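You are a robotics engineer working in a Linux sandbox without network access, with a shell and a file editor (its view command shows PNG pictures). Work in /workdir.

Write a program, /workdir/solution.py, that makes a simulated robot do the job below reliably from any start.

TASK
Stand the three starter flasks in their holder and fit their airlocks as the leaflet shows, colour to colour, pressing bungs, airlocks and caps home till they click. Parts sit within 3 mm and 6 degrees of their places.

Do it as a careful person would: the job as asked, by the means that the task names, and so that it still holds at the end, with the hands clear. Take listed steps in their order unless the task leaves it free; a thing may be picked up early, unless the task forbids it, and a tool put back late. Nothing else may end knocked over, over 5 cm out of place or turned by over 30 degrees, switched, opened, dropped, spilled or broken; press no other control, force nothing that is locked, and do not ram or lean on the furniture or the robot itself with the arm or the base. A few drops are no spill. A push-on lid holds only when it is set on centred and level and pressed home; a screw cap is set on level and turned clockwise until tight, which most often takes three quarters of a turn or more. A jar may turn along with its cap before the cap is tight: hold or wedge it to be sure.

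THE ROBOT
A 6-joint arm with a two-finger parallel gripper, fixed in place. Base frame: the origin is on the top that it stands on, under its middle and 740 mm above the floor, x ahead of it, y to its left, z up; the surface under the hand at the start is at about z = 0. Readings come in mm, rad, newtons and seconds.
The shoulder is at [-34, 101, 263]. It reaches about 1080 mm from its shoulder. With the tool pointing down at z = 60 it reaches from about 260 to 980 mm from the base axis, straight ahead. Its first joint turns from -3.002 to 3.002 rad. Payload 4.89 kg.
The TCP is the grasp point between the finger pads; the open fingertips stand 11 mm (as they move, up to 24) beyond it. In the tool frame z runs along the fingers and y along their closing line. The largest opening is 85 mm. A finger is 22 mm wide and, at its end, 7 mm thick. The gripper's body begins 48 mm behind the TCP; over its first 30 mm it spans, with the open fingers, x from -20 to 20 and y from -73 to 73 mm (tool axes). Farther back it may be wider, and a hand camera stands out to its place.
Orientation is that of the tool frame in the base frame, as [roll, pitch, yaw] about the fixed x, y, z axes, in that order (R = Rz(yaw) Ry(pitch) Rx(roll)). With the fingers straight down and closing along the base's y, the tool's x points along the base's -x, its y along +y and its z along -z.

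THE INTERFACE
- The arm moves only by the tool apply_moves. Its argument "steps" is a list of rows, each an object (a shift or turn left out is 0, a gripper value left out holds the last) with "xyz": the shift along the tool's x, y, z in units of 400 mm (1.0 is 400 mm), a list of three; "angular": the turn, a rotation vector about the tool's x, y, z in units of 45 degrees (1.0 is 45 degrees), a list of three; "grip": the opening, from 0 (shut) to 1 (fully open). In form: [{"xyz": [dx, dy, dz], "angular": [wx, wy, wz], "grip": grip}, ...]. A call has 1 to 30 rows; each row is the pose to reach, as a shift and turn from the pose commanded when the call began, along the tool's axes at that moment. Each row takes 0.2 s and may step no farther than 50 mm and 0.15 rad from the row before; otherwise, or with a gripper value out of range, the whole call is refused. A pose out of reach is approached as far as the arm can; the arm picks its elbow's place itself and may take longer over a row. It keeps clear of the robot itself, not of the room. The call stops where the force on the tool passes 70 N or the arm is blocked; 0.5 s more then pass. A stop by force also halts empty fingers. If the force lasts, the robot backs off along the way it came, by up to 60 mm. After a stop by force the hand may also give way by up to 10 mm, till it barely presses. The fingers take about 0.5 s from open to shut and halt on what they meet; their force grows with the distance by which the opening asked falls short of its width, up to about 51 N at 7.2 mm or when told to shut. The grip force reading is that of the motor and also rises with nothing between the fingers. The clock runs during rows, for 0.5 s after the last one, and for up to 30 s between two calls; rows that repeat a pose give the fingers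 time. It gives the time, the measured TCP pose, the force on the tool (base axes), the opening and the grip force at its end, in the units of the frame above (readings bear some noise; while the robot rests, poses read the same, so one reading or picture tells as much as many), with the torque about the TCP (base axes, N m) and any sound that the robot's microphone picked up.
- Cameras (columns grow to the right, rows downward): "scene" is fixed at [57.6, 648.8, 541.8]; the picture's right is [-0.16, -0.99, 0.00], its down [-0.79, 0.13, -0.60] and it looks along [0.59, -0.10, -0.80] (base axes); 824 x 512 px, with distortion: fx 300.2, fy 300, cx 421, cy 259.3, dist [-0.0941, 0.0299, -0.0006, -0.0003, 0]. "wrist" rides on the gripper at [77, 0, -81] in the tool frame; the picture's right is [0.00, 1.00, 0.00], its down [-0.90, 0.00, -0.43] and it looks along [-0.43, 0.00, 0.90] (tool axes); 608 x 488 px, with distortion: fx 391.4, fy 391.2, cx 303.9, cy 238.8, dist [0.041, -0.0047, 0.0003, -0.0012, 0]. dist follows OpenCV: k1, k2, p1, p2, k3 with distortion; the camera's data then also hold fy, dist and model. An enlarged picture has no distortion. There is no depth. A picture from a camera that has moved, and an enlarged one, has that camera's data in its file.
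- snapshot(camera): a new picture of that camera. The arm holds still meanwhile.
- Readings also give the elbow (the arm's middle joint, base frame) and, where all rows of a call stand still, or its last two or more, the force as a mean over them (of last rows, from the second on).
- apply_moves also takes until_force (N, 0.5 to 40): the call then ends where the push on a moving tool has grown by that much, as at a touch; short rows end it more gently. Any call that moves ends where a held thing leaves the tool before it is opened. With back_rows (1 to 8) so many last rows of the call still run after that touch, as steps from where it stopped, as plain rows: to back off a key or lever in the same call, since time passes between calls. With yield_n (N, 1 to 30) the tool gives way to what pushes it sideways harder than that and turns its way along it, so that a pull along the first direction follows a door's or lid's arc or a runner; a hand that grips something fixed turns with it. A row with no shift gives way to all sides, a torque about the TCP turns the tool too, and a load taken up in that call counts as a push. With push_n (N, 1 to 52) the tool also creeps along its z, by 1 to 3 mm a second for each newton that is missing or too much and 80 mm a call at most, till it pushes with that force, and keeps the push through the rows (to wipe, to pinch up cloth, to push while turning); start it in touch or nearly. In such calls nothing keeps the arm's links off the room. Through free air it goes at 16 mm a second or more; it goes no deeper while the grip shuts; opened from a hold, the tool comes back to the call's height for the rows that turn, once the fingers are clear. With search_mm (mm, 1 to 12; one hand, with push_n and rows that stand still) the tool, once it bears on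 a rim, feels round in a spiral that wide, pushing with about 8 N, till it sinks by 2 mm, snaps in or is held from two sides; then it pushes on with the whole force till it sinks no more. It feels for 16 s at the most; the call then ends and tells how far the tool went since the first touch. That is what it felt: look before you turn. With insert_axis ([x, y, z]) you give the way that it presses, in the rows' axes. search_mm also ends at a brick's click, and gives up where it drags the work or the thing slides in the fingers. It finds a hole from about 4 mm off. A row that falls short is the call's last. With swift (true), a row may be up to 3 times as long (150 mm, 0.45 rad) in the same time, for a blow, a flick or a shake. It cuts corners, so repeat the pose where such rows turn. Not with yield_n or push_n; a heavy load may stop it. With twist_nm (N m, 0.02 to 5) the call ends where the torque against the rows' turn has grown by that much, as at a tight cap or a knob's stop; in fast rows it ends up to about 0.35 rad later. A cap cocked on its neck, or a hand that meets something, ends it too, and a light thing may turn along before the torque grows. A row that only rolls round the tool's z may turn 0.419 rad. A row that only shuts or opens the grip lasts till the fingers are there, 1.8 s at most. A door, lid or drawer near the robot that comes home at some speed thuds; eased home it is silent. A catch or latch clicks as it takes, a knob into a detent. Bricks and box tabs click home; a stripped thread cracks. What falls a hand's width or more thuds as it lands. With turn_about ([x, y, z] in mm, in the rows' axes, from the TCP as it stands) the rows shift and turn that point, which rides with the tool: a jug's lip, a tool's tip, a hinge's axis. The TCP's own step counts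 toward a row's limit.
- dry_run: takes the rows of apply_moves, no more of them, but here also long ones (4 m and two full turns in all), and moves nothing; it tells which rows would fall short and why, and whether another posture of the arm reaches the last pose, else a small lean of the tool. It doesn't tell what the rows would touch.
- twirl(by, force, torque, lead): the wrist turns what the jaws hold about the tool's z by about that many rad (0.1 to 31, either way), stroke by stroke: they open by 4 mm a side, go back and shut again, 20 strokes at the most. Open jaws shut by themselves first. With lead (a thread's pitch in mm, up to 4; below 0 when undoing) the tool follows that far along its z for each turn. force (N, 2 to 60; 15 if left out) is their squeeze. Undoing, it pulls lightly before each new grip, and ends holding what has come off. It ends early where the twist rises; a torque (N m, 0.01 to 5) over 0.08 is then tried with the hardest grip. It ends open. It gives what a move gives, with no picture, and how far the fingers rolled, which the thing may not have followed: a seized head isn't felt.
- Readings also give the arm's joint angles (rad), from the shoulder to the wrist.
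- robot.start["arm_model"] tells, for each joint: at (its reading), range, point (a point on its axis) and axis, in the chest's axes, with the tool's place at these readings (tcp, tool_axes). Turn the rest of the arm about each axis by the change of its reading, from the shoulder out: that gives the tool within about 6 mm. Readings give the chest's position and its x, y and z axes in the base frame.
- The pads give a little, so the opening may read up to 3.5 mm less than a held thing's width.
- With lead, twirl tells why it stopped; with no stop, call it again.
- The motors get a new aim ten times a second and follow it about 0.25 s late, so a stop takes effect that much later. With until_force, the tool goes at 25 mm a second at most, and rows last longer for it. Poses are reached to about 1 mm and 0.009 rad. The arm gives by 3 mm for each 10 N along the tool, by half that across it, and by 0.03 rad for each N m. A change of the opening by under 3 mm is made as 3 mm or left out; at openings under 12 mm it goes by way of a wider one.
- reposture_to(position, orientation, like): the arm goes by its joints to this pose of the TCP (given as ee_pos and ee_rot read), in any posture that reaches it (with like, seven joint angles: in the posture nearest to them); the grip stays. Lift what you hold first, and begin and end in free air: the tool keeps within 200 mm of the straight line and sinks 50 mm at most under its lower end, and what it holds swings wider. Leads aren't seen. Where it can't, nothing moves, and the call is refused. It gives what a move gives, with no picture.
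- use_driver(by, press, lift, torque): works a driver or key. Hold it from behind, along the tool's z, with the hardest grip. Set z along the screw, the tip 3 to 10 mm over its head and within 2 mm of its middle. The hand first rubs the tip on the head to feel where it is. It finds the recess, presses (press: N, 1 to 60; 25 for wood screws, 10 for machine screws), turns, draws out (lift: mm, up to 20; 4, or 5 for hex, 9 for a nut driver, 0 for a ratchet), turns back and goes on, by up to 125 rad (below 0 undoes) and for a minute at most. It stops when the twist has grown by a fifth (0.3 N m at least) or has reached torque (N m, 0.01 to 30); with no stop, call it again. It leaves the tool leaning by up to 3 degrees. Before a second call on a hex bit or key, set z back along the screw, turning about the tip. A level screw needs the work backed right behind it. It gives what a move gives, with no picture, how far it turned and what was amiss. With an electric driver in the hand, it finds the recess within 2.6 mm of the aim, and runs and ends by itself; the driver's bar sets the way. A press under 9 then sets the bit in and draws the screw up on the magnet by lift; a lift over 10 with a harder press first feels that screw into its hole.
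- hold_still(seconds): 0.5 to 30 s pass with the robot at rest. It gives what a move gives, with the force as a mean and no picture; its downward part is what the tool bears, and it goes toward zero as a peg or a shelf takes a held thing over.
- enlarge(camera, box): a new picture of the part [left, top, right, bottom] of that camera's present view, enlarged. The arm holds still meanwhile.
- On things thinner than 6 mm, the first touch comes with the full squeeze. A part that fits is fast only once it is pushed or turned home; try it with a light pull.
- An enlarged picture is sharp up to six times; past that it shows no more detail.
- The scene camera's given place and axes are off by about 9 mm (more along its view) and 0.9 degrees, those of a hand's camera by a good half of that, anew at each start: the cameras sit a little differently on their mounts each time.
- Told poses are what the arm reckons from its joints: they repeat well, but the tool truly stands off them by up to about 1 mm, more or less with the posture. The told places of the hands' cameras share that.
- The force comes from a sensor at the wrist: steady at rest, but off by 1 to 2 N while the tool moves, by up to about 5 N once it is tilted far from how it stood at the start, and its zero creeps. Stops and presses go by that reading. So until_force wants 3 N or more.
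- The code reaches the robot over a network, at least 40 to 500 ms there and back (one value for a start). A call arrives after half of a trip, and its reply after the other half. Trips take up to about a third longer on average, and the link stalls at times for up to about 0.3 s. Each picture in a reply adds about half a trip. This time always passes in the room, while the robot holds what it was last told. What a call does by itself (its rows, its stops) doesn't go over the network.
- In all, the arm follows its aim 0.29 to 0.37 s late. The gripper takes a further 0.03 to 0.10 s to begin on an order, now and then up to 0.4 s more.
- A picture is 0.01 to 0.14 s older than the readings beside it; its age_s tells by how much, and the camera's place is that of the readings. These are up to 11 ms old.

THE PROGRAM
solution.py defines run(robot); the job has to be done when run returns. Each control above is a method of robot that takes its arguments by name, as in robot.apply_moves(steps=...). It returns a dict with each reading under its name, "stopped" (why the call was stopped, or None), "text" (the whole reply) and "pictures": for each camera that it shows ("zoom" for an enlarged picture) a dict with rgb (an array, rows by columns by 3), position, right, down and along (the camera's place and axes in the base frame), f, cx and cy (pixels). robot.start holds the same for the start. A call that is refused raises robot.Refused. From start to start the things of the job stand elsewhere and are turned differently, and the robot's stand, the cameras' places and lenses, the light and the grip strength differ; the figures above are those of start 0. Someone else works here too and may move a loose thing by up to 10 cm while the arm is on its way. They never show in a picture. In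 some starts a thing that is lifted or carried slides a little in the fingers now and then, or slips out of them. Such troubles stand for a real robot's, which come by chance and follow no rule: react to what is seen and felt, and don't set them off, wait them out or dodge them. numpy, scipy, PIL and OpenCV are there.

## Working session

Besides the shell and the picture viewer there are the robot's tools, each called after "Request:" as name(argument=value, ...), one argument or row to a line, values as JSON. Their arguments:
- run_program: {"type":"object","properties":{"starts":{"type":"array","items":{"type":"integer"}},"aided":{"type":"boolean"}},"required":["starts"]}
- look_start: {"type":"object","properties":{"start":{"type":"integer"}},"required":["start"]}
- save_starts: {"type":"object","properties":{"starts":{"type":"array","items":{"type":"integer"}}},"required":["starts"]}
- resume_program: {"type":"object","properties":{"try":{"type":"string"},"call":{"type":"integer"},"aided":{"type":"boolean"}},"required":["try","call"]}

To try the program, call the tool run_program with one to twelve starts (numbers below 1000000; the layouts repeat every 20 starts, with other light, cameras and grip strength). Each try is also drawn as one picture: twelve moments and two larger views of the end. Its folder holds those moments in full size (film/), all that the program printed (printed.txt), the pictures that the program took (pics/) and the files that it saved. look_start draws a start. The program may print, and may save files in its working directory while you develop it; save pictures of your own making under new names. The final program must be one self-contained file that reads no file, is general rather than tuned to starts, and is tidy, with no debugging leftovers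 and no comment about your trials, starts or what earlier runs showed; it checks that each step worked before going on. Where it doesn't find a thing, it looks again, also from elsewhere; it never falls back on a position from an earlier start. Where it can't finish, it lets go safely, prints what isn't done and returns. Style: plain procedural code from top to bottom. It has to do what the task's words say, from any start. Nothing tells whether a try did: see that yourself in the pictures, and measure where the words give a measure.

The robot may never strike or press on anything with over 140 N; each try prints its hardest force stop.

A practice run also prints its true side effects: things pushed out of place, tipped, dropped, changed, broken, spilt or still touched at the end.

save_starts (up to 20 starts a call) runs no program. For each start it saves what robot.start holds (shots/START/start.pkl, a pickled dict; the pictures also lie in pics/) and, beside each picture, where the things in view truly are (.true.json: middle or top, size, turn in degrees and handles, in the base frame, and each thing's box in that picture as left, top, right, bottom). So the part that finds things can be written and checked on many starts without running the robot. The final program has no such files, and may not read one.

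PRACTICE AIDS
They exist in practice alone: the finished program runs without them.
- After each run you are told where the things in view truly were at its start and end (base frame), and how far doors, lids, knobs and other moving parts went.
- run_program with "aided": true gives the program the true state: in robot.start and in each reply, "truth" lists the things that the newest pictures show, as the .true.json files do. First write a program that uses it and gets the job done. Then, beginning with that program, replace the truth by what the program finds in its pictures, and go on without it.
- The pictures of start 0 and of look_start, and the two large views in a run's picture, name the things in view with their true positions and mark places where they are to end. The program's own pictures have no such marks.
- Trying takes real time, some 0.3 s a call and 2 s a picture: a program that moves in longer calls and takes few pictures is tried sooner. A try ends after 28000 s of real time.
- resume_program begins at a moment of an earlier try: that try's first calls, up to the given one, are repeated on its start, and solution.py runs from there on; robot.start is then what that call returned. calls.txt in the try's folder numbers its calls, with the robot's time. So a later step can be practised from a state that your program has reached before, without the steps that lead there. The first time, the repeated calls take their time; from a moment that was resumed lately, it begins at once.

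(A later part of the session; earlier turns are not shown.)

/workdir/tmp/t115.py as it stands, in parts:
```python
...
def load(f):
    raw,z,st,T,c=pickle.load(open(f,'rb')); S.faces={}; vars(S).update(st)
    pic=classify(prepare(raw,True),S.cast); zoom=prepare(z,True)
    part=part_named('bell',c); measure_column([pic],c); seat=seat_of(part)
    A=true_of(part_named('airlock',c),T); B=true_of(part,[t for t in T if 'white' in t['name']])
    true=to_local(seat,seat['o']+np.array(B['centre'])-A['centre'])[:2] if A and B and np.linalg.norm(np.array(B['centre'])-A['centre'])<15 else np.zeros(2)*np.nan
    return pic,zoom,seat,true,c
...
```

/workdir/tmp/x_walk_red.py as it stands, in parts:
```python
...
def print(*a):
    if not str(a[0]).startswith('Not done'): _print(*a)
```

View /workdir/tmp/a.png

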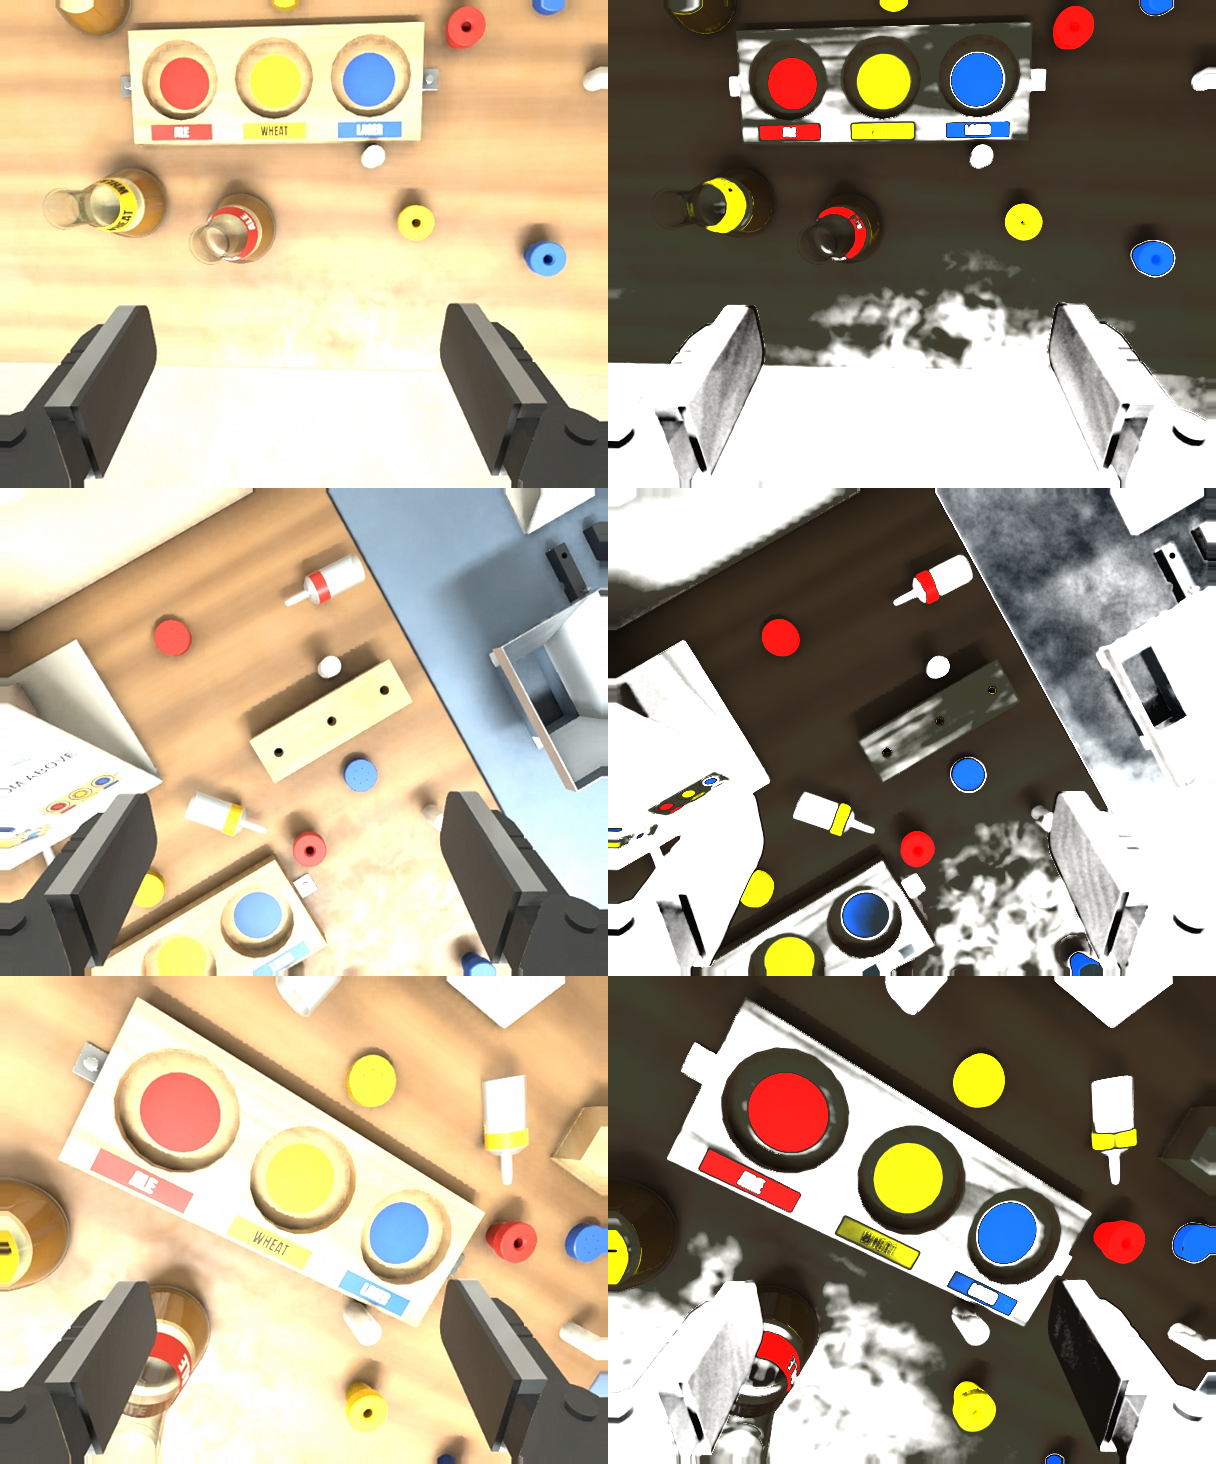

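Request:
save_starts(
  starts=[1209,3000,3001,3003,3004,3005,3006,3007,3008,3009,3010,3011,3012,3013,3014,3015,3016,3017,3018,3019],
)

```text
shots/1209: start.pkl, pics/000_scene.true.json, pics/000_wrist.true.json
shots/3000: start.pkl, pics/000_scene.true.json, pics/000_wrist.true.json
shots/3001: start.pkl, pics/000_scene.true.json, pics/000_wrist.true.json
shots/3003: start.pkl, pics/000_scene.true.json, pics/000_wrist.true.json
shots/3004: start.pkl, pics/000_scene.true.json, pics/000_wrist.true.json
shots/3005: start.pkl, pics/000_scene.true.json, pics/000_wrist.true.json
shots/3006: start.pkl, pics/000_scene.true.json, pics/000_wrist.true.json
shots/3007: start.pkl, pics/000_scene.true.json, pics/000_wrist.true.json
shots/3008: start.pkl, pics/000_scene.true.json, pics/000_wrist.true.json
shots/3009: start.pkl, pics/000_scene.true.json, pics/000_wrist.true.json
shots/3010: start.pkl, pics/000_scene.true.json, pics/000_wrist.true.json
shots/3011: start.pkl, pics/000_scene.true.json, pics/000_wrist.true.json
shots/3012: start.pkl, pics/000_scene.true.json, pics/000_wrist.true.json
shots/3013: start.pkl, pics/000_scene.true.json, pics/000_wrist.true.json
shots/3014: start.pkl, pics/000_scene.true.json, pics/000_wrist.true.json
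shots/3015: start.pkl, pics/000_scene.true.json, pics/000_wrist.true.json
shots/3016: start.pkl, pics/000_scene.true.json, pics/000_wrist.true.json
shots/3017: start.pkl, pics/000_scene.true.json, pics/000_wrist.true.json
shots/3018: start.pkl, pics/000_scene.true.json, pics/000_wrist.true.json
shots/3019: start.pkl, pics/000_scene.true.json, pics/000_wrist.true.json
```

```bash
cd /workdir; cat > tmp/t156.py <<'E'
import pickle,glob,numpy as np,sys,cv2
rows=[]
for f in glob.glob('shots/*/start.pkl'):
    s=int(f.split('/')[1].replace('start',''))
    d=pickle.load(open(f,'rb'))
    w=d['pictures']['wrist']['rgb'][:300].astype(np.float32); sc=d['pictures']['scene']['rgb'].astype(float)
    g=w.mean(-1); noise=np.median(abs(g-cv2.medianBlur(g,3)))
    rows.append((np.median(w.max(-1)),s,np.median(w.reshape(-1,3),0),(w.max(-1)>250).mean(),np.median(sc.max(-1)),(sc.max(-1)>250).mean(),np.mean(abs(g-cv2.medianBlur(g,3)))))
rows.sort(key=lambda r:r[0])
print(len(rows))
for r in rows[:7]+rows[-9:]: print(r[1],r[2],'clip %.2f scene %.0f %.2f noise %.2f'%r[3:])
print('scene',[(r[1],int(r[4])) for r in sorted(rows,key=lambda r:r[4])[:4]+sorted(rows,key=lambda r:r[4])[-4:]])
print('noise',[(r[1],round(float(r[6]),2)) for r in sorted(rows,key=lambda r:r[6])[:3]+sorted(rows,key=lambda r:r[6])[-5:]])
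E
python3 tmp/t156.py
```

```text
140
59 [74. 62. 48.] clip 0.00 scene 255 0.84 noise 0.70
38 [78. 64. 48.] clip 0.00 scene 142 0.00 noise 1.12
119 [80. 72. 59.] clip 0.00 scene 153 0.00 noise 0.44
94 [88. 71. 49.] clip 0.00 scene 135 0.00 noise 1.03
114 [93. 75. 54.] clip 0.00 scene 161 0.00 noise 1.02
8 [99. 79. 64.] clip 0.00 scene 117 0.00 noise 0.95
110 [99. 85. 70.] clip 0.00 scene 135 0.00 noise 1.41
34 [185. 158. 132.] clip 0.01 scene 152 0.01 noise 1.58
42 [183. 159. 131.] clip 0.12 scene 139 0.00 noise 1.29
26 [187. 143.  96.] clip 0.01 scene 145 0.00 noise 0.69
1 [187. 156. 114.] clip 0.00 scene 156 0.00 noise 0.59
3014 [193. 189. 169.] clip 0.15 scene 173 0.06 noise 1.11
21 [197. 182. 166.] clip 0.00 scene 148 0.00 noise 0.67
90 [215. 197. 176.] clip 0.32 scene 145 0.00 noise 0.93
81 [234. 186. 138.] clip 0.35 scene 170 0.00 noise 0.40
1209 [254. 218. 167.] clip 0.70 scene 140 0.00 noise 0.43
scene [(117, 103), (24, 112), (44, 114), (8, 117), (74, 185), (4, 190), (106, 197), (59, 255)]
noise [(115, 0.3), (64, 0.32), (108, 0.37), (50, 1.97), (3005, 2.16), (70, 2.22), (102, 2.63), (52, 2.97)]
```

```bash
cd /workdir; for s in 59 81 90 38 119 52 94 70 102; do echo -n "$s: "; ls -d runs/*_start$s 2>/dev/null | tr '\n' ' '; echo; done; ./build.sh 0; python3 -c "import ast;ast.parse(open('/workdir/solution.py').read())"; cat build.sh
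```

```text
59: runs/051_start59 
81: runs/062_start81 
90: runs/062_start90 
38: runs/043_start38 runs/066_start38 
119: runs/063_start119 
52: 
94: 
70: 
102: 
#!/bin/bash
# build.sh            -> final program
# build.sh V [RESUME] [EXTRA] -> with development hooks
cd /workdir
cat dev/p1_geometry.py dev/p2_motion.py dev/p3_vision.py dev/p4_plan.py dev/p5_job.py > solution.py
if [ -n "$1" ]; then
  echo -e "\nVERBOSE = $1\nRESUME = '$2'" >> solution.py
  cat dev/dev.py >> solution.py
  if [ -n "$3" ]; then cat $3 >> solution.py; fi
fi
python -c "import ast;ast.parse(open('solution.py').read())"
```

Request:
run_program(
  starts=[1209,59,81,90,3014,38,119,52,94,70,3005],
  aided=true,
)

```text
start 1209: the program ran to its end; ended at 770 s after 480 calls; force stops 0; side effects: none; picture: runs/113_start1209/film.png
truly, at the start (base frame, mm): red taped flask middle [904.0, -85.0, 70.0], turned -175.0 degrees; white airlock bell middle [525.0, -476.0, 21.0], turned -167.0 degrees; yellow taped flask middle [1037.0, -117.0, 70.0], turned 100.0 degrees; white airlock bell middle [748.0, -169.0, 21.0], turned -38.0 degrees; blue taped flask middle [1069.0, -354.0, 70.0], turned -149.0 degrees; white airlock bell middle [501.0, -253.0, 21.0], turned -67.0 degrees; red bung middle [653.0, -303.0, 16.0], turned 33.0 degrees; red banded airlock middle [484.0, -562.0, 17.0], turned -3.0 degrees; red dust cap middle [665.0, -598.0, 6.0], turned -126.0 degrees; yellow bung middle [699.0, -95.0, 16.0], turned 103.0 degrees; yellow banded airlock middle [717.0, -383.0, 17.0], turned -153.0 degrees; yellow dust cap middle [847.0, -357.0, 6.0], turned 3.0 degrees; blue bung middle [552.0, -53.0, 16.0], turned -100.0 degrees; blue banded airlock middle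 [924.0, -418.0, 17.0], turned 167.0 degrees; blue dust cap middle [555.0, -344.0, 6.0], turned 172.0 degrees
truly, at the end (base frame, mm): red taped flask middle [967.0, -257.0, 76.0], turned 92.0 degrees; white airlock bell middle [966.0, -257.0, 185.0], turned 136.0 degrees; yellow taped flask middle [856.0, -259.0, 78.0], turned 14.0 degrees; white airlock bell middle [750.0, -258.0, 185.0], turned -42.0 degrees; blue taped flask middle [751.0, -258.0, 76.0], turned -52.0 degrees; white airlock bell middle [849.0, -265.0, 187.0], turned 61.0 degrees; red bung middle [967.0, -257.0, 142.0], turned -71.0 degrees; red banded airlock middle [967.0, -257.0, 177.0], turned 131.0 degrees; red dust cap middle [967.0, -257.0, 221.0], turned -74.0 degrees; yellow bung middle [852.0, -262.0, 144.0], turned 93.0 degrees; yellow banded airlock middle [850.0, -263.0, 179.0], turned 113.0 degrees; yellow dust cap middle [847.0, -265.0, 223.0], turned 19.0 degrees; blue bung middle [751.0, -258.0, 142.0], turned -108.0 degrees; blue banded airlock middle [751.0, -258.0, 177.0], turned 129.0 degrees; blue dust cap middle [751.0, -258.0, 221.0], turned 179.0 degrees
bell: the arm was stopped on its way (stopped in row 5: the held thing left the tool; the commanded pose is now the measured one)
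blue cap: it is not where it was seen
blue cap: it was not found
END red tilt 0 [6.0, 146.0] centre in holder [ 0. -0. 76.] est [ 0.6  0.8 75.9]
END yellow tilt 4 [4.0, 152.0] centre in holder [ 3.   1.8 78. ] est [ 4.3  2.  78.2]
END blue tilt 0 [6.0, 146.0] centre in holder [ 0.   0.7 76. ] est [ 1.   1.  75.9]
cpu 93
All three flasks stand in the holder with their airlocks fitted.
The yellow flask leans by 4.2 degrees in its pocket; its middle is 5.2 mm off its place.

start 59: the program ran to its end; ended at 655 s after 349 calls; force stops 0; side effects: none; picture: runs/113_start59/film.png
truly, at the start (base frame, mm): red taped flask middle [184.0, 307.0, 70.0], turned -8.0 degrees; white airlock bell middle [147.0, 768.0, 21.0], turned -46.0 degrees; yellow taped flask middle [361.0, 371.0, 70.0], turned -40.0 degrees; white airlock bell middle [16.0, 680.0, 21.0], turned -5.0 degrees; blue taped flask middle [56.0, 206.0, 70.0], turned 127.0 degrees; white airlock bell middle [243.0, 776.0, 21.0], turned 59.0 degrees; red bung middle [434.0, 830.0, 16.0], turned 86.0 degrees; red banded airlock middle [263.0, 933.0, 17.0], turned -27.0 degrees; red dust cap middle [381.0, 551.0, 6.0], turned 50.0 degrees; yellow bung middle [328.0, 829.0, 16.0], turned -52.0 degrees; yellow banded airlock middle [107.0, 470.0, 23.0], turned 167.0 degrees; yellow dust cap middle [411.0, 710.0, 6.0], turned 67.0 degrees; blue bung middle [122.0, 925.0, 16.0], turned 131.0 degrees; blue banded airlock middle [204.0, 668.0, 25.0], turned 5.0 degrees; blue dust cap middle [-154.0, 739.0, 6.0], turned -42.0 degrees; airlock leaflet middle [-129.0, 464.0, 133.0], turned 90.0 degrees
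truly, at the end (base frame, mm): red taped flask middle [193.0, 432.0, 76.0], turned 31.0 degrees; white airlock bell middle [194.0, 647.0, 185.0], turned -50.0 degrees; yellow taped flask middle [192.0, 544.0, 78.0], turned -9.0 degrees; white airlock bell middle [192.0, 432.0, 185.0], turned -31.0 degrees; blue taped flask middle [193.0, 648.0, 76.0], turned 31.0 degrees; white airlock bell middle [186.0, 551.0, 187.0], turned 51.0 degrees; red bung middle [193.0, 432.0, 142.0], turned 95.0 degrees; red banded airlock middle [193.0, 432.0, 177.0], turned -38.0 degrees; red dust cap middle [193.0, 432.0, 221.0], turned 58.0 degrees; yellow bung middle [189.0, 548.0, 144.0], turned -52.0 degrees; yellow banded airlock middle [187.0, 550.0, 179.0], turned -24.0 degrees; yellow dust cap middle [185.0, 553.0, 223.0], turned 75.0 degrees; blue bung middle [193.0, 648.0, 142.0], turned 61.0 degrees; blue banded airlock middle [193.0, 648.0, 177.0], turned -152.0 degrees; blue dust cap middle [193.0, 648.0, 221.0], turned -65.0 degrees; airlock leaflet middle [-129.0, 464.0, 133.0], turned 90.0 degrees
END red tilt 0 [6.0, 146.0] centre in holder [ 1.  -0.6 76. ] est [ 0.4 -0.  75.9]
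END yellow tilt 4 [4.0, 153.0] centre in holder [ 5.   0.6 78. ] est [ 4.4  1.1 78.6]
END blue tilt 0 [6.0, 146.0] centre in holder [ 1.  -0.2 76. ] est [ 0.7 -0.2 75.6]
cpu 78
All three flasks stand in the holder with their airlocks fitted.
The yellow flask leans by 4.4 degrees in its pocket; its middle is 5.2 mm off its place.

start 81: the program ran to its end; ended at 577 s after 351 calls; force stops 0; side effects: none; picture: runs/113_start81/film.png
truly, at the start (base frame, mm): red taped flask middle [1093.0, -148.0, 70.0], turned -129.0 degrees; white airlock bell middle [798.0, -151.0, 21.0], turned -102.0 degrees; yellow taped flask middle [945.0, -374.0, 70.0], turned -95.0 degrees; white airlock bell middle [573.0, -144.0, 21.0], turned -166.0 degrees; blue taped flask middle [771.0, -21.0, 70.0], turned 78.0 degrees; white airlock bell middle [709.0, -391.0, 21.0], turned 94.0 degrees; red bung middle [398.0, -164.0, 16.0], turned -30.0 degrees; red banded airlock middle [497.0, -213.0, 17.0], turned 162.0 degrees; red dust cap middle [397.0, -265.0, 6.0], turned 17.0 degrees; yellow bung middle [648.0, -366.0, 16.0], turned -7.0 degrees; yellow banded airlock middle [805.0, -349.0, 22.0], turned -48.0 degrees; yellow dust cap middle [654.0, -120.0, 6.0], turned 107.0 degrees; blue bung middle [547.0, -526.0, 16.0], turned -122.0 degrees; blue banded airlock middle [521.0, -318.0, 17.0], turned 95.0 degrees; blue dust cap middle [407.0, -347.0, 6.0], turned 23.0 degrees
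truly, at the end (base frame, mm): red taped flask middle [868.0, -257.0, 76.0], turned -86.0 degrees; white airlock bell middle [651.0, -257.0, 185.0], turned -128.0 degrees; yellow taped flask middle [757.0, -259.0, 78.0], turned 149.0 degrees; white airlock bell middle [750.0, -266.0, 187.0], turned 149.0 degrees; blue taped flask middle [652.0, -258.0, 76.0], turned 53.0 degrees; white airlock bell middle [869.0, -258.0, 185.0], turned 117.0 degrees; red bung middle [868.0, -257.0, 142.0], turned -15.0 degrees; red banded airlock middle [868.0, -257.0, 177.0], turned 107.0 degrees; red dust cap middle [868.0, -257.0, 221.0], turned 46.0 degrees; yellow bung middle [753.0, -262.0, 144.0], turned 2.0 degrees; yellow banded airlock middle [751.0, -264.0, 179.0], turned 98.0 degrees; yellow dust cap middle [748.0, -267.0, 223.0], turned 100.0 degrees; blue bung middle [652.0, -258.0, 142.0], turned -100.0 degrees; blue banded airlock middle [652.0, -258.0, 177.0], turned 136.0 degrees; blue dust cap middle [652.0, -258.0, 221.0], turned 45.0 degrees
END red tilt 0 [6.0, 146.0] centre in holder [-0.2 -0.  76. ] est [-0.8 -0.3 75.3]
END yellow tilt 4 [5.0, 152.0] centre in holder [ 2.8  2.2 78. ] est [ 3.5  1.8 78.5]
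END blue tilt 0 [6.0, 146.0] centre in holder [-0.2  1.4 76. ] est [-0.1  0.8 76.4]
cpu 76
All three flasks stand in the holder with their airlocks fitted.
The yellow flask leans by 4.4 degrees in its pocket; its middle is 4.6 mm off its place.

start 90: the program ran to its end; ended at 526 s after 341 calls; force stops 0; side effects: none; picture: runs/113_start90/film.png
truly, at the start (base frame, mm): red taped flask middle [304.0, 443.0, 70.0], turned 93.0 degrees; white airlock bell middle [-56.0, 524.0, 21.0], turned 15.0 degrees; yellow taped flask middle [12.0, 327.0, 70.0], turned -66.0 degrees; white airlock bell middle [258.0, 526.0, 21.0], turned 175.0 degrees; blue taped flask middle [134.0, 177.0, 70.0], turned -128.0 degrees; white airlock bell middle [202.0, 786.0, 21.0], turned 157.0 degrees; red bung middle [105.0, 769.0, 16.0], turned -169.0 degrees; red banded airlock middle [-27.0, 973.0, 17.0], turned 84.0 degrees; red dust cap middle [-21.0, 625.0, 6.0], turned -84.0 degrees; yellow bung middle [313.0, 661.0, 16.0], turned -79.0 degrees; yellow banded airlock middle [2.0, 537.0, 17.0], turned -3.0 degrees; yellow dust cap middle [408.0, 827.0, 6.0], turned -82.0 degrees; blue bung middle [64.0, 659.0, 16.0], turned 140.0 degrees; blue banded airlock middle [308.0, 764.0, 17.0], turned -62.0 degrees; blue dust cap middle [234.0, 907.0, 6.0], turned 92.0 degrees; airlock leaflet middle [-191.0, 473.0, 133.0], turned 88.0 degrees
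truly, at the end (base frame, mm): red taped flask middle [143.0, 433.0, 76.0], turned 104.0 degrees; white airlock bell middle [142.0, 433.0, 185.0], turned -9.0 degrees; yellow taped flask middle [141.0, 544.0, 78.0], turned -166.0 degrees; white airlock bell middle [137.0, 550.0, 187.0], turned -175.0 degrees; blue taped flask middle [143.0, 648.0, 76.0], turned -56.0 degrees; white airlock bell middle [143.0, 648.0, 185.0], turned 150.0 degrees; red bung middle [143.0, 433.0, 142.0], turned 175.0 degrees; red banded airlock middle [143.0, 433.0, 177.0], turned -14.0 degrees; red dust cap middle [143.0, 433.0, 221.0], turned -130.0 degrees; yellow bung middle [138.0, 548.0, 144.0], turned -67.0 degrees; yellow banded airlock middle [136.0, 550.0, 179.0], turned 6.0 degrees; yellow dust cap middle [134.0, 552.0, 223.0], turned -68.0 degrees; blue bung middle [143.0, 648.0, 142.0], turned 131.0 degrees; blue banded airlock middle [143.0, 648.0, 177.0], turned 14.0 degrees; blue dust cap middle [143.0, 648.0, 221.0], turned 137.0 degrees
END red tilt 0 [6.0, 146.0] centre in holder [ 1.1  0.8 76. ] est [-0.   0.3 75.6]
END yellow tilt 4 [4.0, 153.0] centre in holder [ 4.1  2.5 78. ] est [ 3.   1.1 78.6]
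END blue tilt 0 [6.0, 146.0] centre in holder [ 0.1  0.2 76. ] est [-0.6 -0.5 75.9]
cpu 70
All three flasks stand in the holder with their airlocks fitted.
The yellow flask leans by 4.5 degrees in its pocket; its middle is 4.2 mm off its place.

start 3014: the program ran to its end; ended at 551 s after 341 calls; force stops 0; side effects: none; picture: runs/113_start3014/film.png
truly, at the start (base frame, mm): red taped flask middle [280.0, 293.0, 70.0], turned -144.0 degrees; white airlock bell middle [39.0, 632.0, 21.0], turned -114.0 degrees; yellow taped flask middle [10.0, 472.0, 70.0], turned 58.0 degrees; white airlock bell middle [17.0, 562.0, 21.0], turned -154.0 degrees; blue taped flask middle [126.0, 236.0, 70.0], turned 70.0 degrees; white airlock bell middle [279.0, 775.0, 21.0], turned -34.0 degrees; red bung middle [75.0, 934.0, 16.0], turned -167.0 degrees; red banded airlock middle [164.0, 646.0, 25.0], turned -125.0 degrees; red dust cap middle [111.0, 787.0, 6.0], turned 4.0 degrees; yellow bung middle [191.0, 808.0, 16.0], turned -64.0 degrees; yellow banded airlock middle [324.0, 659.0, 17.0], turned 38.0 degrees; yellow dust cap middle [-148.0, 853.0, 6.0], turned 8.0 degrees; blue bung middle [163.0, 914.0, 16.0], turned -62.0 degrees; blue banded airlock middle [32.0, 766.0, 17.0], turned -172.0 degrees; blue dust cap middle [375.0, 812.0, 6.0], turned -44.0 degrees; airlock leaflet middle [-179.0, 493.0, 133.0], turned 95.0 degrees
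truly, at the end (base frame, mm): red taped flask middle [144.0, 432.0, 76.0], turned -170.0 degrees; white airlock bell middle [138.0, 552.0, 187.0], turned -127.0 degrees; yellow taped flask middle [142.0, 544.0, 78.0], turned 59.0 degrees; white airlock bell middle [145.0, 432.0, 185.0], turned 164.0 degrees; blue taped flask middle [142.0, 648.0, 76.0], turned 145.0 degrees; white airlock bell middle [143.0, 649.0, 185.0], turned -31.0 degrees; red bung middle [144.0, 432.0, 142.0], turned 93.0 degrees; red banded airlock middle [144.0, 432.0, 177.0], turned -95.0 degrees; red dust cap middle [144.0, 432.0, 221.0], turned -11.0 degrees; yellow bung middle [139.0, 548.0, 144.0], turned -67.0 degrees; yellow banded airlock middle [138.0, 551.0, 179.0], turned -24.0 degrees; yellow dust cap middle [136.0, 554.0, 223.0], turned -14.0 degrees; blue bung middle [142.0, 648.0, 142.0], turned -3.0 degrees; blue banded airlock middle [142.0, 648.0, 177.0], turned -21.0 degrees; blue dust cap middle [142.0, 648.0, 221.0], turned -29.0 degrees; airlock leaflet middle [-179.0, 493.0, 133.0], turned 95.0 degrees
END red tilt 0 [6.0, 146.0] centre in holder [ 0.5 -1.2 76. ] est [-0.4 -0.8 76.6]
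END yellow tilt 4 [4.0, 153.0] centre in holder [ 4.4  1.1 78. ] est [ 4.5  1.8 78.7]
END blue tilt 0 [6.0, 146.0] centre in holder [ 0.4  1.4 76. ] est [ 0.   1.8 76.3]
cpu 86
All three flasks stand in the holder with their airlocks fitted.
The yellow flask leans by 4.2 degrees in its pocket; its middle is 5.5 mm off its place.

start 38: the program ran to its end; ended at 538 s after 310 calls; force stops 0; side effects: none; picture: runs/113_start38/film.png
truly, at the start (base frame, mm): red taped flask middle [298.0, 501.0, 70.0], turned -26.0 degrees; white airlock bell middle [148.0, 751.0, 21.0], turned -94.0 degrees; yellow taped flask middle [-9.0, 361.0, 70.0], turned 6.0 degrees; white airlock bell middle [184.0, 855.0, 21.0], turned -180.0 degrees; blue taped flask middle [134.0, 172.0, 70.0], turned 64.0 degrees; white airlock bell middle [-24.0, 537.0, 21.0], turned -44.0 degrees; red bung middle [46.0, 877.0, 16.0], turned -12.0 degrees; red banded airlock middle [-164.0, 730.0, 17.0], turned 119.0 degrees; red dust cap middle [273.0, 667.0, 6.0], turned 1.0 degrees; yellow bung middle [200.0, 797.0, 16.0], turned -7.0 degrees; yellow banded airlock middle [-35.0, 832.0, 55.0], turned 95.0 degrees; yellow dust cap middle [-11.0, 606.0, 6.0], turned -39.0 degrees; blue bung middle [19.0, 474.0, 16.0], turned 95.0 degrees; blue banded airlock middle [363.0, 725.0, 17.0], turned 17.0 degrees; blue dust cap middle [276.0, 823.0, 6.0], turned -136.0 degrees; airlock leaflet middle [-186.0, 449.0, 133.0], turned 88.0 degrees
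truly, at the end (base frame, mm): red taped flask middle [142.0, 382.0, 76.0], turned -23.0 degrees; white airlock bell middle [144.0, 598.0, 185.0], turned -106.0 degrees; yellow taped flask middle [142.0, 494.0, 78.0], turned -9.0 degrees; white airlock bell middle [138.0, 501.0, 187.0], turned 168.0 degrees; blue taped flask middle [143.0, 598.0, 76.0], turned 121.0 degrees; white airlock bell middle [142.0, 383.0, 185.0], turned -64.0 degrees; red bung middle [142.0, 382.0, 142.0], turned -34.0 degrees; red banded airlock middle [142.0, 382.0, 177.0], turned 162.0 degrees; red dust cap middle [142.0, 382.0, 221.0], turned 9.0 degrees; yellow bung middle [139.0, 498.0, 144.0], turned -6.0 degrees; yellow banded airlock middle [138.0, 501.0, 179.0], turned 73.0 degrees; yellow dust cap middle [136.0, 503.0, 223.0], turned -47.0 degrees; blue bung middle [143.0, 598.0, 142.0], turned 88.0 degrees; blue banded airlock middle [143.0, 598.0, 177.0], turned 28.0 degrees; blue dust cap middle [143.0, 598.0, 221.0], turned -136.0 degrees; airlock leaflet middle [-186.0, 449.0, 133.0], turned 88.0 degrees
END red tilt 0 [6.0, 146.0] centre in holder [ 1.   0.2 76. ] est [ 0.8  1.1 76.5]
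END yellow tilt 4 [4.0, 153.0] centre in holder [ 5.   0.4 78. ] est [ 4.3  1.7 79. ]
END blue tilt 0 [6.0, 146.0] centre in holder [ 1.  -0.5 76. ] est [ 0.4  0.6 76.1]
cpu 57
All three flasks stand in the holder with their airlocks fitted.
The yellow flask leans by 4.4 degrees in its pocket; its middle is 5.5 mm off its place.

start 119: the program ran to its end; ended at 864 s after 470 calls; force stops 0; side effects: none; picture: runs/113_start119/film.png
truly, at the start (base frame, mm): red taped flask middle [184.0, 307.0, 70.0], turned -8.0 degrees; white airlock bell middle [147.0, 768.0, 21.0], turned -46.0 degrees; yellow taped flask middle [361.0, 371.0, 70.0], turned -40.0 degrees; white airlock bell middle [16.0, 680.0, 21.0], turned -5.0 degrees; blue taped flask middle [56.0, 206.0, 70.0], turned 127.0 degrees; white airlock bell middle [243.0, 776.0, 21.0], turned 59.0 degrees; red bung middle [434.0, 830.0, 16.0], turned 86.0 degrees; red banded airlock middle [263.0, 933.0, 17.0], turned -27.0 degrees; red dust cap middle [381.0, 551.0, 6.0], turned 50.0 degrees; yellow bung middle [328.0, 829.0, 16.0], turned -52.0 degrees; yellow banded airlock middle [107.0, 470.0, 23.0], turned 167.0 degrees; yellow dust cap middle [411.0, 710.0, 6.0], turned 67.0 degrees; blue bung middle [122.0, 925.0, 16.0], turned 131.0 degrees; blue banded airlock middle [204.0, 668.0, 25.0], turned 5.0 degrees; blue dust cap middle [-154.0, 739.0, 6.0], turned -42.0 degrees; airlock leaflet middle [-129.0, 464.0, 133.0], turned 90.0 degrees
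truly, at the end (base frame, mm): red taped flask middle [193.0, 432.0, 76.0], turned 12.0 degrees; white airlock bell middle [193.0, 648.0, 185.0], turned -47.0 degrees; yellow taped flask middle [192.0, 544.0, 78.0], turned -9.0 degrees; white airlock bell middle [194.0, 432.0, 185.0], turned -27.0 degrees; blue taped flask middle [193.0, 648.0, 76.0], turned 29.0 degrees; white airlock bell middle [186.0, 555.0, 187.0], turned 36.0 degrees; red bung middle [193.0, 432.0, 142.0], turned 166.0 degrees; red banded airlock middle [193.0, 432.0, 177.0], turned -41.0 degrees; red dust cap middle [193.0, 432.0, 221.0], turned 58.0 degrees; yellow bung middle [189.0, 548.0, 144.0], turned -56.0 degrees; yellow banded airlock middle [188.0, 551.0, 179.0], turned -62.0 degrees; yellow dust cap middle [186.0, 553.0, 223.0], turned 75.0 degrees; blue bung middle [193.0, 648.0, 142.0], turned 65.0 degrees; blue banded airlock middle [193.0, 648.0, 177.0], turned -30.0 degrees; blue dust cap middle [193.0, 648.0, 221.0], turned -74.0 degrees
blue airlock: the arm was stopped on its way (stopped in row 5: the held thing left the tool; the commanded pose is now the measured one)
bell: it may stand off the middle of its airlock
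blue cap: it did not go in
END red tilt 0 [6.0, 146.0] centre in holder [ 0.6  1.  76. ] est [-0.4 -0.6 75.8]
END yellow tilt 4 [4.0, 153.0] centre in holder [ 4.6  2.2 78. ] est [ 4.2  0.9 79. ]
END blue tilt 0 [6.0, 146.0] centre in holder [ 0.6  1.4 76. ] est [-0.1  0.  75.6]
cpu 88
All three flasks stand in the holder with their airlocks fitted.
The yellow flask leans by 4.4 degrees in its pocket; its middle is 5.2 mm off its place.

start 52: the program ran to its end; ended at 563 s after 322 calls; force stops 0; side effects: none; picture: runs/113_start52/film.png
truly, at the start (base frame, mm): red taped flask middle [379.0, -129.0, 70.0], turned -18.0 degrees; white airlock bell middle [247.0, -755.0, 21.0], turned 67.0 degrees; yellow taped flask middle [389.0, -364.0, 70.0], turned -9.0 degrees; white airlock bell middle [555.0, -692.0, 21.0], turned 112.0 degrees; blue taped flask middle [109.0, -275.0, 70.0], turned 76.0 degrees; white airlock bell middle [360.0, -470.0, 21.0], turned 0.0 degrees; red bung middle [501.0, -645.0, 16.0], turned 103.0 degrees; red banded airlock middle [215.0, -705.0, 17.0], turned -89.0 degrees; red dust cap middle [374.0, -264.0, 6.0], turned -159.0 degrees; yellow bung middle [218.0, -599.0, 16.0], turned -172.0 degrees; yellow banded airlock middle [414.0, -496.0, 17.0], turned -34.0 degrees; yellow dust cap middle [298.0, -605.0, 6.0], turned -103.0 degrees; blue bung middle [93.0, -720.0, 16.0], turned 92.0 degrees; blue banded airlock middle [327.0, -710.0, 17.0], turned -108.0 degrees; blue dust cap middle [113.0, -420.0, 6.0], turned 2.0 degrees; airlock leaflet middle [592.0, -291.0, 133.0], turned -88.0 degrees
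truly, at the end (base frame, mm): red taped flask middle [255.0, -230.0, 76.0], turned 46.0 degrees; white airlock bell middle [257.0, -448.0, 185.0], turned 78.0 degrees; yellow taped flask middle [259.0, -344.0, 78.0], turned -31.0 degrees; white airlock bell middle [263.0, -351.0, 187.0], turned 99.0 degrees; blue taped flask middle [257.0, -448.0, 76.0], turned 80.0 degrees; white airlock bell middle [254.0, -230.0, 185.0], turned -7.0 degrees; red bung middle [255.0, -230.0, 142.0], turned 75.0 degrees; red banded airlock middle [255.0, -230.0, 177.0], turned 9.0 degrees; red dust cap middle [255.0, -230.0, 221.0], turned -159.0 degrees; yellow bung middle [262.0, -348.0, 144.0], turned -164.0 degrees; yellow banded airlock middle [263.0, -350.0, 179.0], turned -154.0 degrees; yellow dust cap middle [265.0, -353.0, 223.0], turned -144.0 degrees; blue bung middle [257.0, -448.0, 142.0], turned -68.0 degrees; blue banded airlock middle [257.0, -448.0, 177.0], turned -65.0 degrees; blue dust cap middle [257.0, -448.0, 221.0], turned 32.0 degrees; airlock leaflet middle [592.0, -291.0, 133.0], turned -88.0 degrees
blue bung: the arm was stopped on its way (stopped in row 3: the held thing left the tool; the commanded pose is now the measured one)
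red flask: there is no room to centre it
END red tilt 0 [6.0, 146.0] centre in holder [-1.4 -1.5 76. ] est [-1.7 -1.3 76.1]
END yellow tilt 4 [4.0, 152.0] centre in holder [ 4.6  2.1 78. ] est [ 3.8  0.9 78.3]
END blue tilt 0 [6.0, 146.0] centre in holder [ 0.6 -0.3 76. ] est [-0.1  0.3 75.7]
cpu 85
All three flasks stand in the holder with their airlocks fitted.
The yellow flask leans by 4.6 degrees in its pocket; its middle is 4.5 mm off its place.

start 94: the program ran to its end; ended at 588 s after 344 calls; force stops 0; side effects: none; picture: runs/113_start94/film.png
truly, at the start (base frame, mm): red taped flask middle [280.0, 293.0, 70.0], turned -144.0 degrees; white airlock bell middle [39.0, 632.0, 21.0], turned -114.0 degrees; yellow taped flask middle [10.0, 472.0, 70.0], turned 58.0 degrees; white airlock bell middle [17.0, 562.0, 21.0], turned -154.0 degrees; blue taped flask middle [126.0, 236.0, 70.0], turned 70.0 degrees; white airlock bell middle [279.0, 775.0, 21.0], turned -34.0 degrees; red bung middle [75.0, 934.0, 16.0], turned -167.0 degrees; red banded airlock middle [164.0, 646.0, 25.0], turned -125.0 degrees; red dust cap middle [111.0, 787.0, 6.0], turned 4.0 degrees; yellow bung middle [191.0, 808.0, 16.0], turned -64.0 degrees; yellow banded airlock middle [324.0, 659.0, 17.0], turned 38.0 degrees; yellow dust cap middle [-148.0, 853.0, 6.0], turned 8.0 degrees; blue bung middle [163.0, 914.0, 16.0], turned -62.0 degrees; blue banded airlock middle [32.0, 766.0, 17.0], turned -172.0 degrees; blue dust cap middle [375.0, 812.0, 6.0], turned -44.0 degrees; airlock leaflet middle [-179.0, 493.0, 133.0], turned 95.0 degrees
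truly, at the end (base frame, mm): red taped flask middle [143.0, 432.0, 76.0], turned -116.0 degrees; white airlock bell middle [134.0, 550.0, 187.0], turned -143.0 degrees; yellow taped flask middle [141.0, 543.0, 78.0], turned 59.0 degrees; white airlock bell middle [143.0, 432.0, 185.0], turned -175.0 degrees; blue taped flask middle [143.0, 648.0, 76.0], turned 148.0 degrees; white airlock bell middle [143.0, 648.0, 185.0], turned -24.0 degrees; red bung middle [143.0, 432.0, 142.0], turned 90.0 degrees; red banded airlock middle [143.0, 432.0, 177.0], turned -37.0 degrees; red dust cap middle [143.0, 432.0, 221.0], turned -11.0 degrees; yellow bung middle [138.0, 547.0, 144.0], turned -64.0 degrees; yellow banded airlock middle [136.0, 549.0, 179.0], turned -13.0 degrees; yellow dust cap middle [133.0, 552.0, 223.0], turned -15.0 degrees; blue bung middle [143.0, 648.0, 142.0], turned -1.0 degrees; blue banded airlock middle [143.0, 648.0, 177.0], turned -39.0 degrees; blue dust cap middle [143.0, 648.0, 221.0], turned -36.0 degrees; airlock leaflet middle [-179.0, 493.0, 133.0], turned 95.0 degrees
END red tilt 0 [6.0, 146.0] centre in holder [ 0.7 -0.7 76. ] est [ 0.4 -1.  75.9]
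END yellow tilt 4 [5.0, 152.0] centre in holder [ 3.7  1.4 78. ] est [ 3.7  1.8 78.6]
END blue tilt 0 [6.0, 146.0] centre in holder [ 0.7 -0.5 76. ] est [-0.4  0.4 76. ]
cpu 80
All three flasks stand in the holder with their airlocks fitted.
The yellow flask leans by 4.4 degrees in its pocket; its middle is 4.9 mm off its place.

start 70: the program ran to its end; ended at 507 s after 333 calls; force stops 0; side effects: none; picture: runs/113_start70/film.png
truly, at the start (base frame, mm): red taped flask middle [304.0, 443.0, 70.0], turned 93.0 degrees; white airlock bell middle [-56.0, 524.0, 21.0], turned 15.0 degrees; yellow taped flask middle [12.0, 327.0, 70.0], turned -66.0 degrees; white airlock bell middle [258.0, 526.0, 21.0], turned 175.0 degrees; blue taped flask middle [134.0, 177.0, 70.0], turned -128.0 degrees; white airlock bell middle [202.0, 786.0, 21.0], turned 157.0 degrees; red bung middle [105.0, 769.0, 16.0], turned -169.0 degrees; red banded airlock middle [-27.0, 973.0, 17.0], turned 84.0 degrees; red dust cap middle [-21.0, 625.0, 6.0], turned -84.0 degrees; yellow bung middle [313.0, 661.0, 16.0], turned -79.0 degrees; yellow banded airlock middle [2.0, 537.0, 17.0], turned -3.0 degrees; yellow dust cap middle [408.0, 827.0, 6.0], turned -82.0 degrees; blue bung middle [64.0, 659.0, 16.0], turned 140.0 degrees; blue banded airlock middle [308.0, 764.0, 17.0], turned -62.0 degrees; blue dust cap middle [234.0, 907.0, 6.0], turned 92.0 degrees; airlock leaflet middle [-191.0, 473.0, 133.0], turned 88.0 degrees
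truly, at the end (base frame, mm): red taped flask middle [143.0, 433.0, 76.0], turned 105.0 degrees; white airlock bell middle [144.0, 433.0, 185.0], turned -9.0 degrees; yellow taped flask middle [142.0, 544.0, 78.0], turned -166.0 degrees; white airlock bell middle [143.0, 648.0, 185.0], turned -177.0 degrees; blue taped flask middle [143.0, 648.0, 76.0], turned -56.0 degrees; white airlock bell middle [139.0, 552.0, 187.0], turned 160.0 degrees; red bung middle [143.0, 433.0, 142.0], turned 176.0 degrees; red banded airlock middle [143.0, 433.0, 177.0], turned -15.0 degrees; red dust cap middle [143.0, 433.0, 221.0], turned -130.0 degrees; yellow bung middle [140.0, 549.0, 144.0], turned -68.0 degrees; yellow banded airlock middle [139.0, 551.0, 179.0], turned 0.0 degrees; yellow dust cap middle [137.0, 554.0, 223.0], turned -67.0 degrees; blue bung middle [143.0, 648.0, 142.0], turned 131.0 degrees; blue banded airlock middle [143.0, 648.0, 177.0], turned 13.0 degrees; blue dust cap middle [143.0, 648.0, 221.0], turned 144.0 degrees
END red tilt 0 [6.0, 146.0] centre in holder [ 1.5 -0.8 76. ] est [-0.1 -0.7 75.7]
END yellow tilt 4 [5.0, 152.0] centre in holder [ 4.5  0.3 78. ] est [ 3.7 -0.1 78.5]
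END blue tilt 0 [6.0, 146.0] centre in holder [ 0.5 -0.6 76. ] est [-0.7 -0.6 75.5]
cpu 71
All three flasks stand in the holder with their airlocks fitted.
The yellow flask leans by 4.6 degrees in its pocket; its middle is 4.5 mm off its place.

start 3005: the program ran to its end; ended at 657 s after 373 calls; force stops 0; side effects: none; picture: runs/113_start3005/film.png
truly, at the start (base frame, mm): red taped flask middle [297.0, 402.0, 70.0], turned -56.0 degrees; white airlock bell middle [-8.0, 566.0, 21.0], turned -46.0 degrees; yellow taped flask middle [118.0, 262.0, 70.0], turned -157.0 degrees; white airlock bell middle [65.0, 748.0, 21.0], turned 70.0 degrees; blue taped flask middle [-8.0, 421.0, 70.0], turned 117.0 degrees; white airlock bell middle [302.0, 834.0, 21.0], turned -63.0 degrees; red bung middle [29.0, 681.0, 16.0], turned -51.0 degrees; red banded airlock middle [-194.0, 830.0, 17.0], turned 83.0 degrees; red dust cap middle [82.0, 860.0, 6.0], turned 173.0 degrees; yellow bung middle [186.0, 769.0, 16.0], turned 157.0 degrees; yellow banded airlock middle [-87.0, 781.0, 17.0], turned -169.0 degrees; yellow dust cap middle [-49.0, 683.0, 6.0], turned 126.0 degrees; blue bung middle [223.0, 917.0, 16.0], turned 133.0 degrees; blue banded airlock middle [123.0, 881.0, 17.0], turned -139.0 degrees; blue dust cap middle [276.0, 711.0, 6.0], turned 80.0 degrees; airlock leaflet middle [-195.0, 521.0, 133.0], turned 90.0 degrees
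truly, at the end (base frame, mm): red taped flask middle [144.0, 433.0, 76.0], turned -37.0 degrees; white airlock bell middle [145.0, 433.0, 185.0], turned -62.0 degrees; yellow taped flask middle [142.0, 544.0, 78.0], turned 104.0 degrees; white airlock bell middle [137.0, 551.0, 187.0], turned 65.0 degrees; blue taped flask middle [143.0, 648.0, 76.0], turned 100.0 degrees; white airlock bell middle [143.0, 648.0, 185.0], turned -61.0 degrees; red bung middle [144.0, 433.0, 142.0], turned -66.0 degrees; red banded airlock middle [144.0, 433.0, 177.0], turned 43.0 degrees; red dust cap middle [144.0, 433.0, 221.0], turned -149.0 degrees; yellow bung middle [139.0, 548.0, 144.0], turned 165.0 degrees; yellow banded airlock middle [138.0, 550.0, 179.0], turned -18.0 degrees; yellow dust cap middle [136.0, 553.0, 223.0], turned 134.0 degrees; blue bung middle [143.0, 648.0, 142.0], turned 63.0 degrees; blue banded airlock middle [143.0, 648.0, 177.0], turned 5.0 degrees; blue dust cap middle [143.0, 648.0, 221.0], turned 88.0 degrees
red flask: the fingers did not take it
END red tilt 0 [6.0, 146.0] centre in holder [ 0.7 -0.4 76. ] est [ 0.6 -1.4 75.6]
END yellow tilt 4 [5.0, 152.0] centre in holder [ 3.7  1.8 78. ] est [ 3.4  0.8 78.3]
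END blue tilt 0 [6.0, 146.0] centre in holder [-0.3  1.  76. ] est [-0.5  0.2 75.5]
cpu 65
All three flasks stand in the holder with their airlocks fitted.
The yellow flask leans by 4.5 degrees in its pocket; its middle is 4.2 mm off its place.
```

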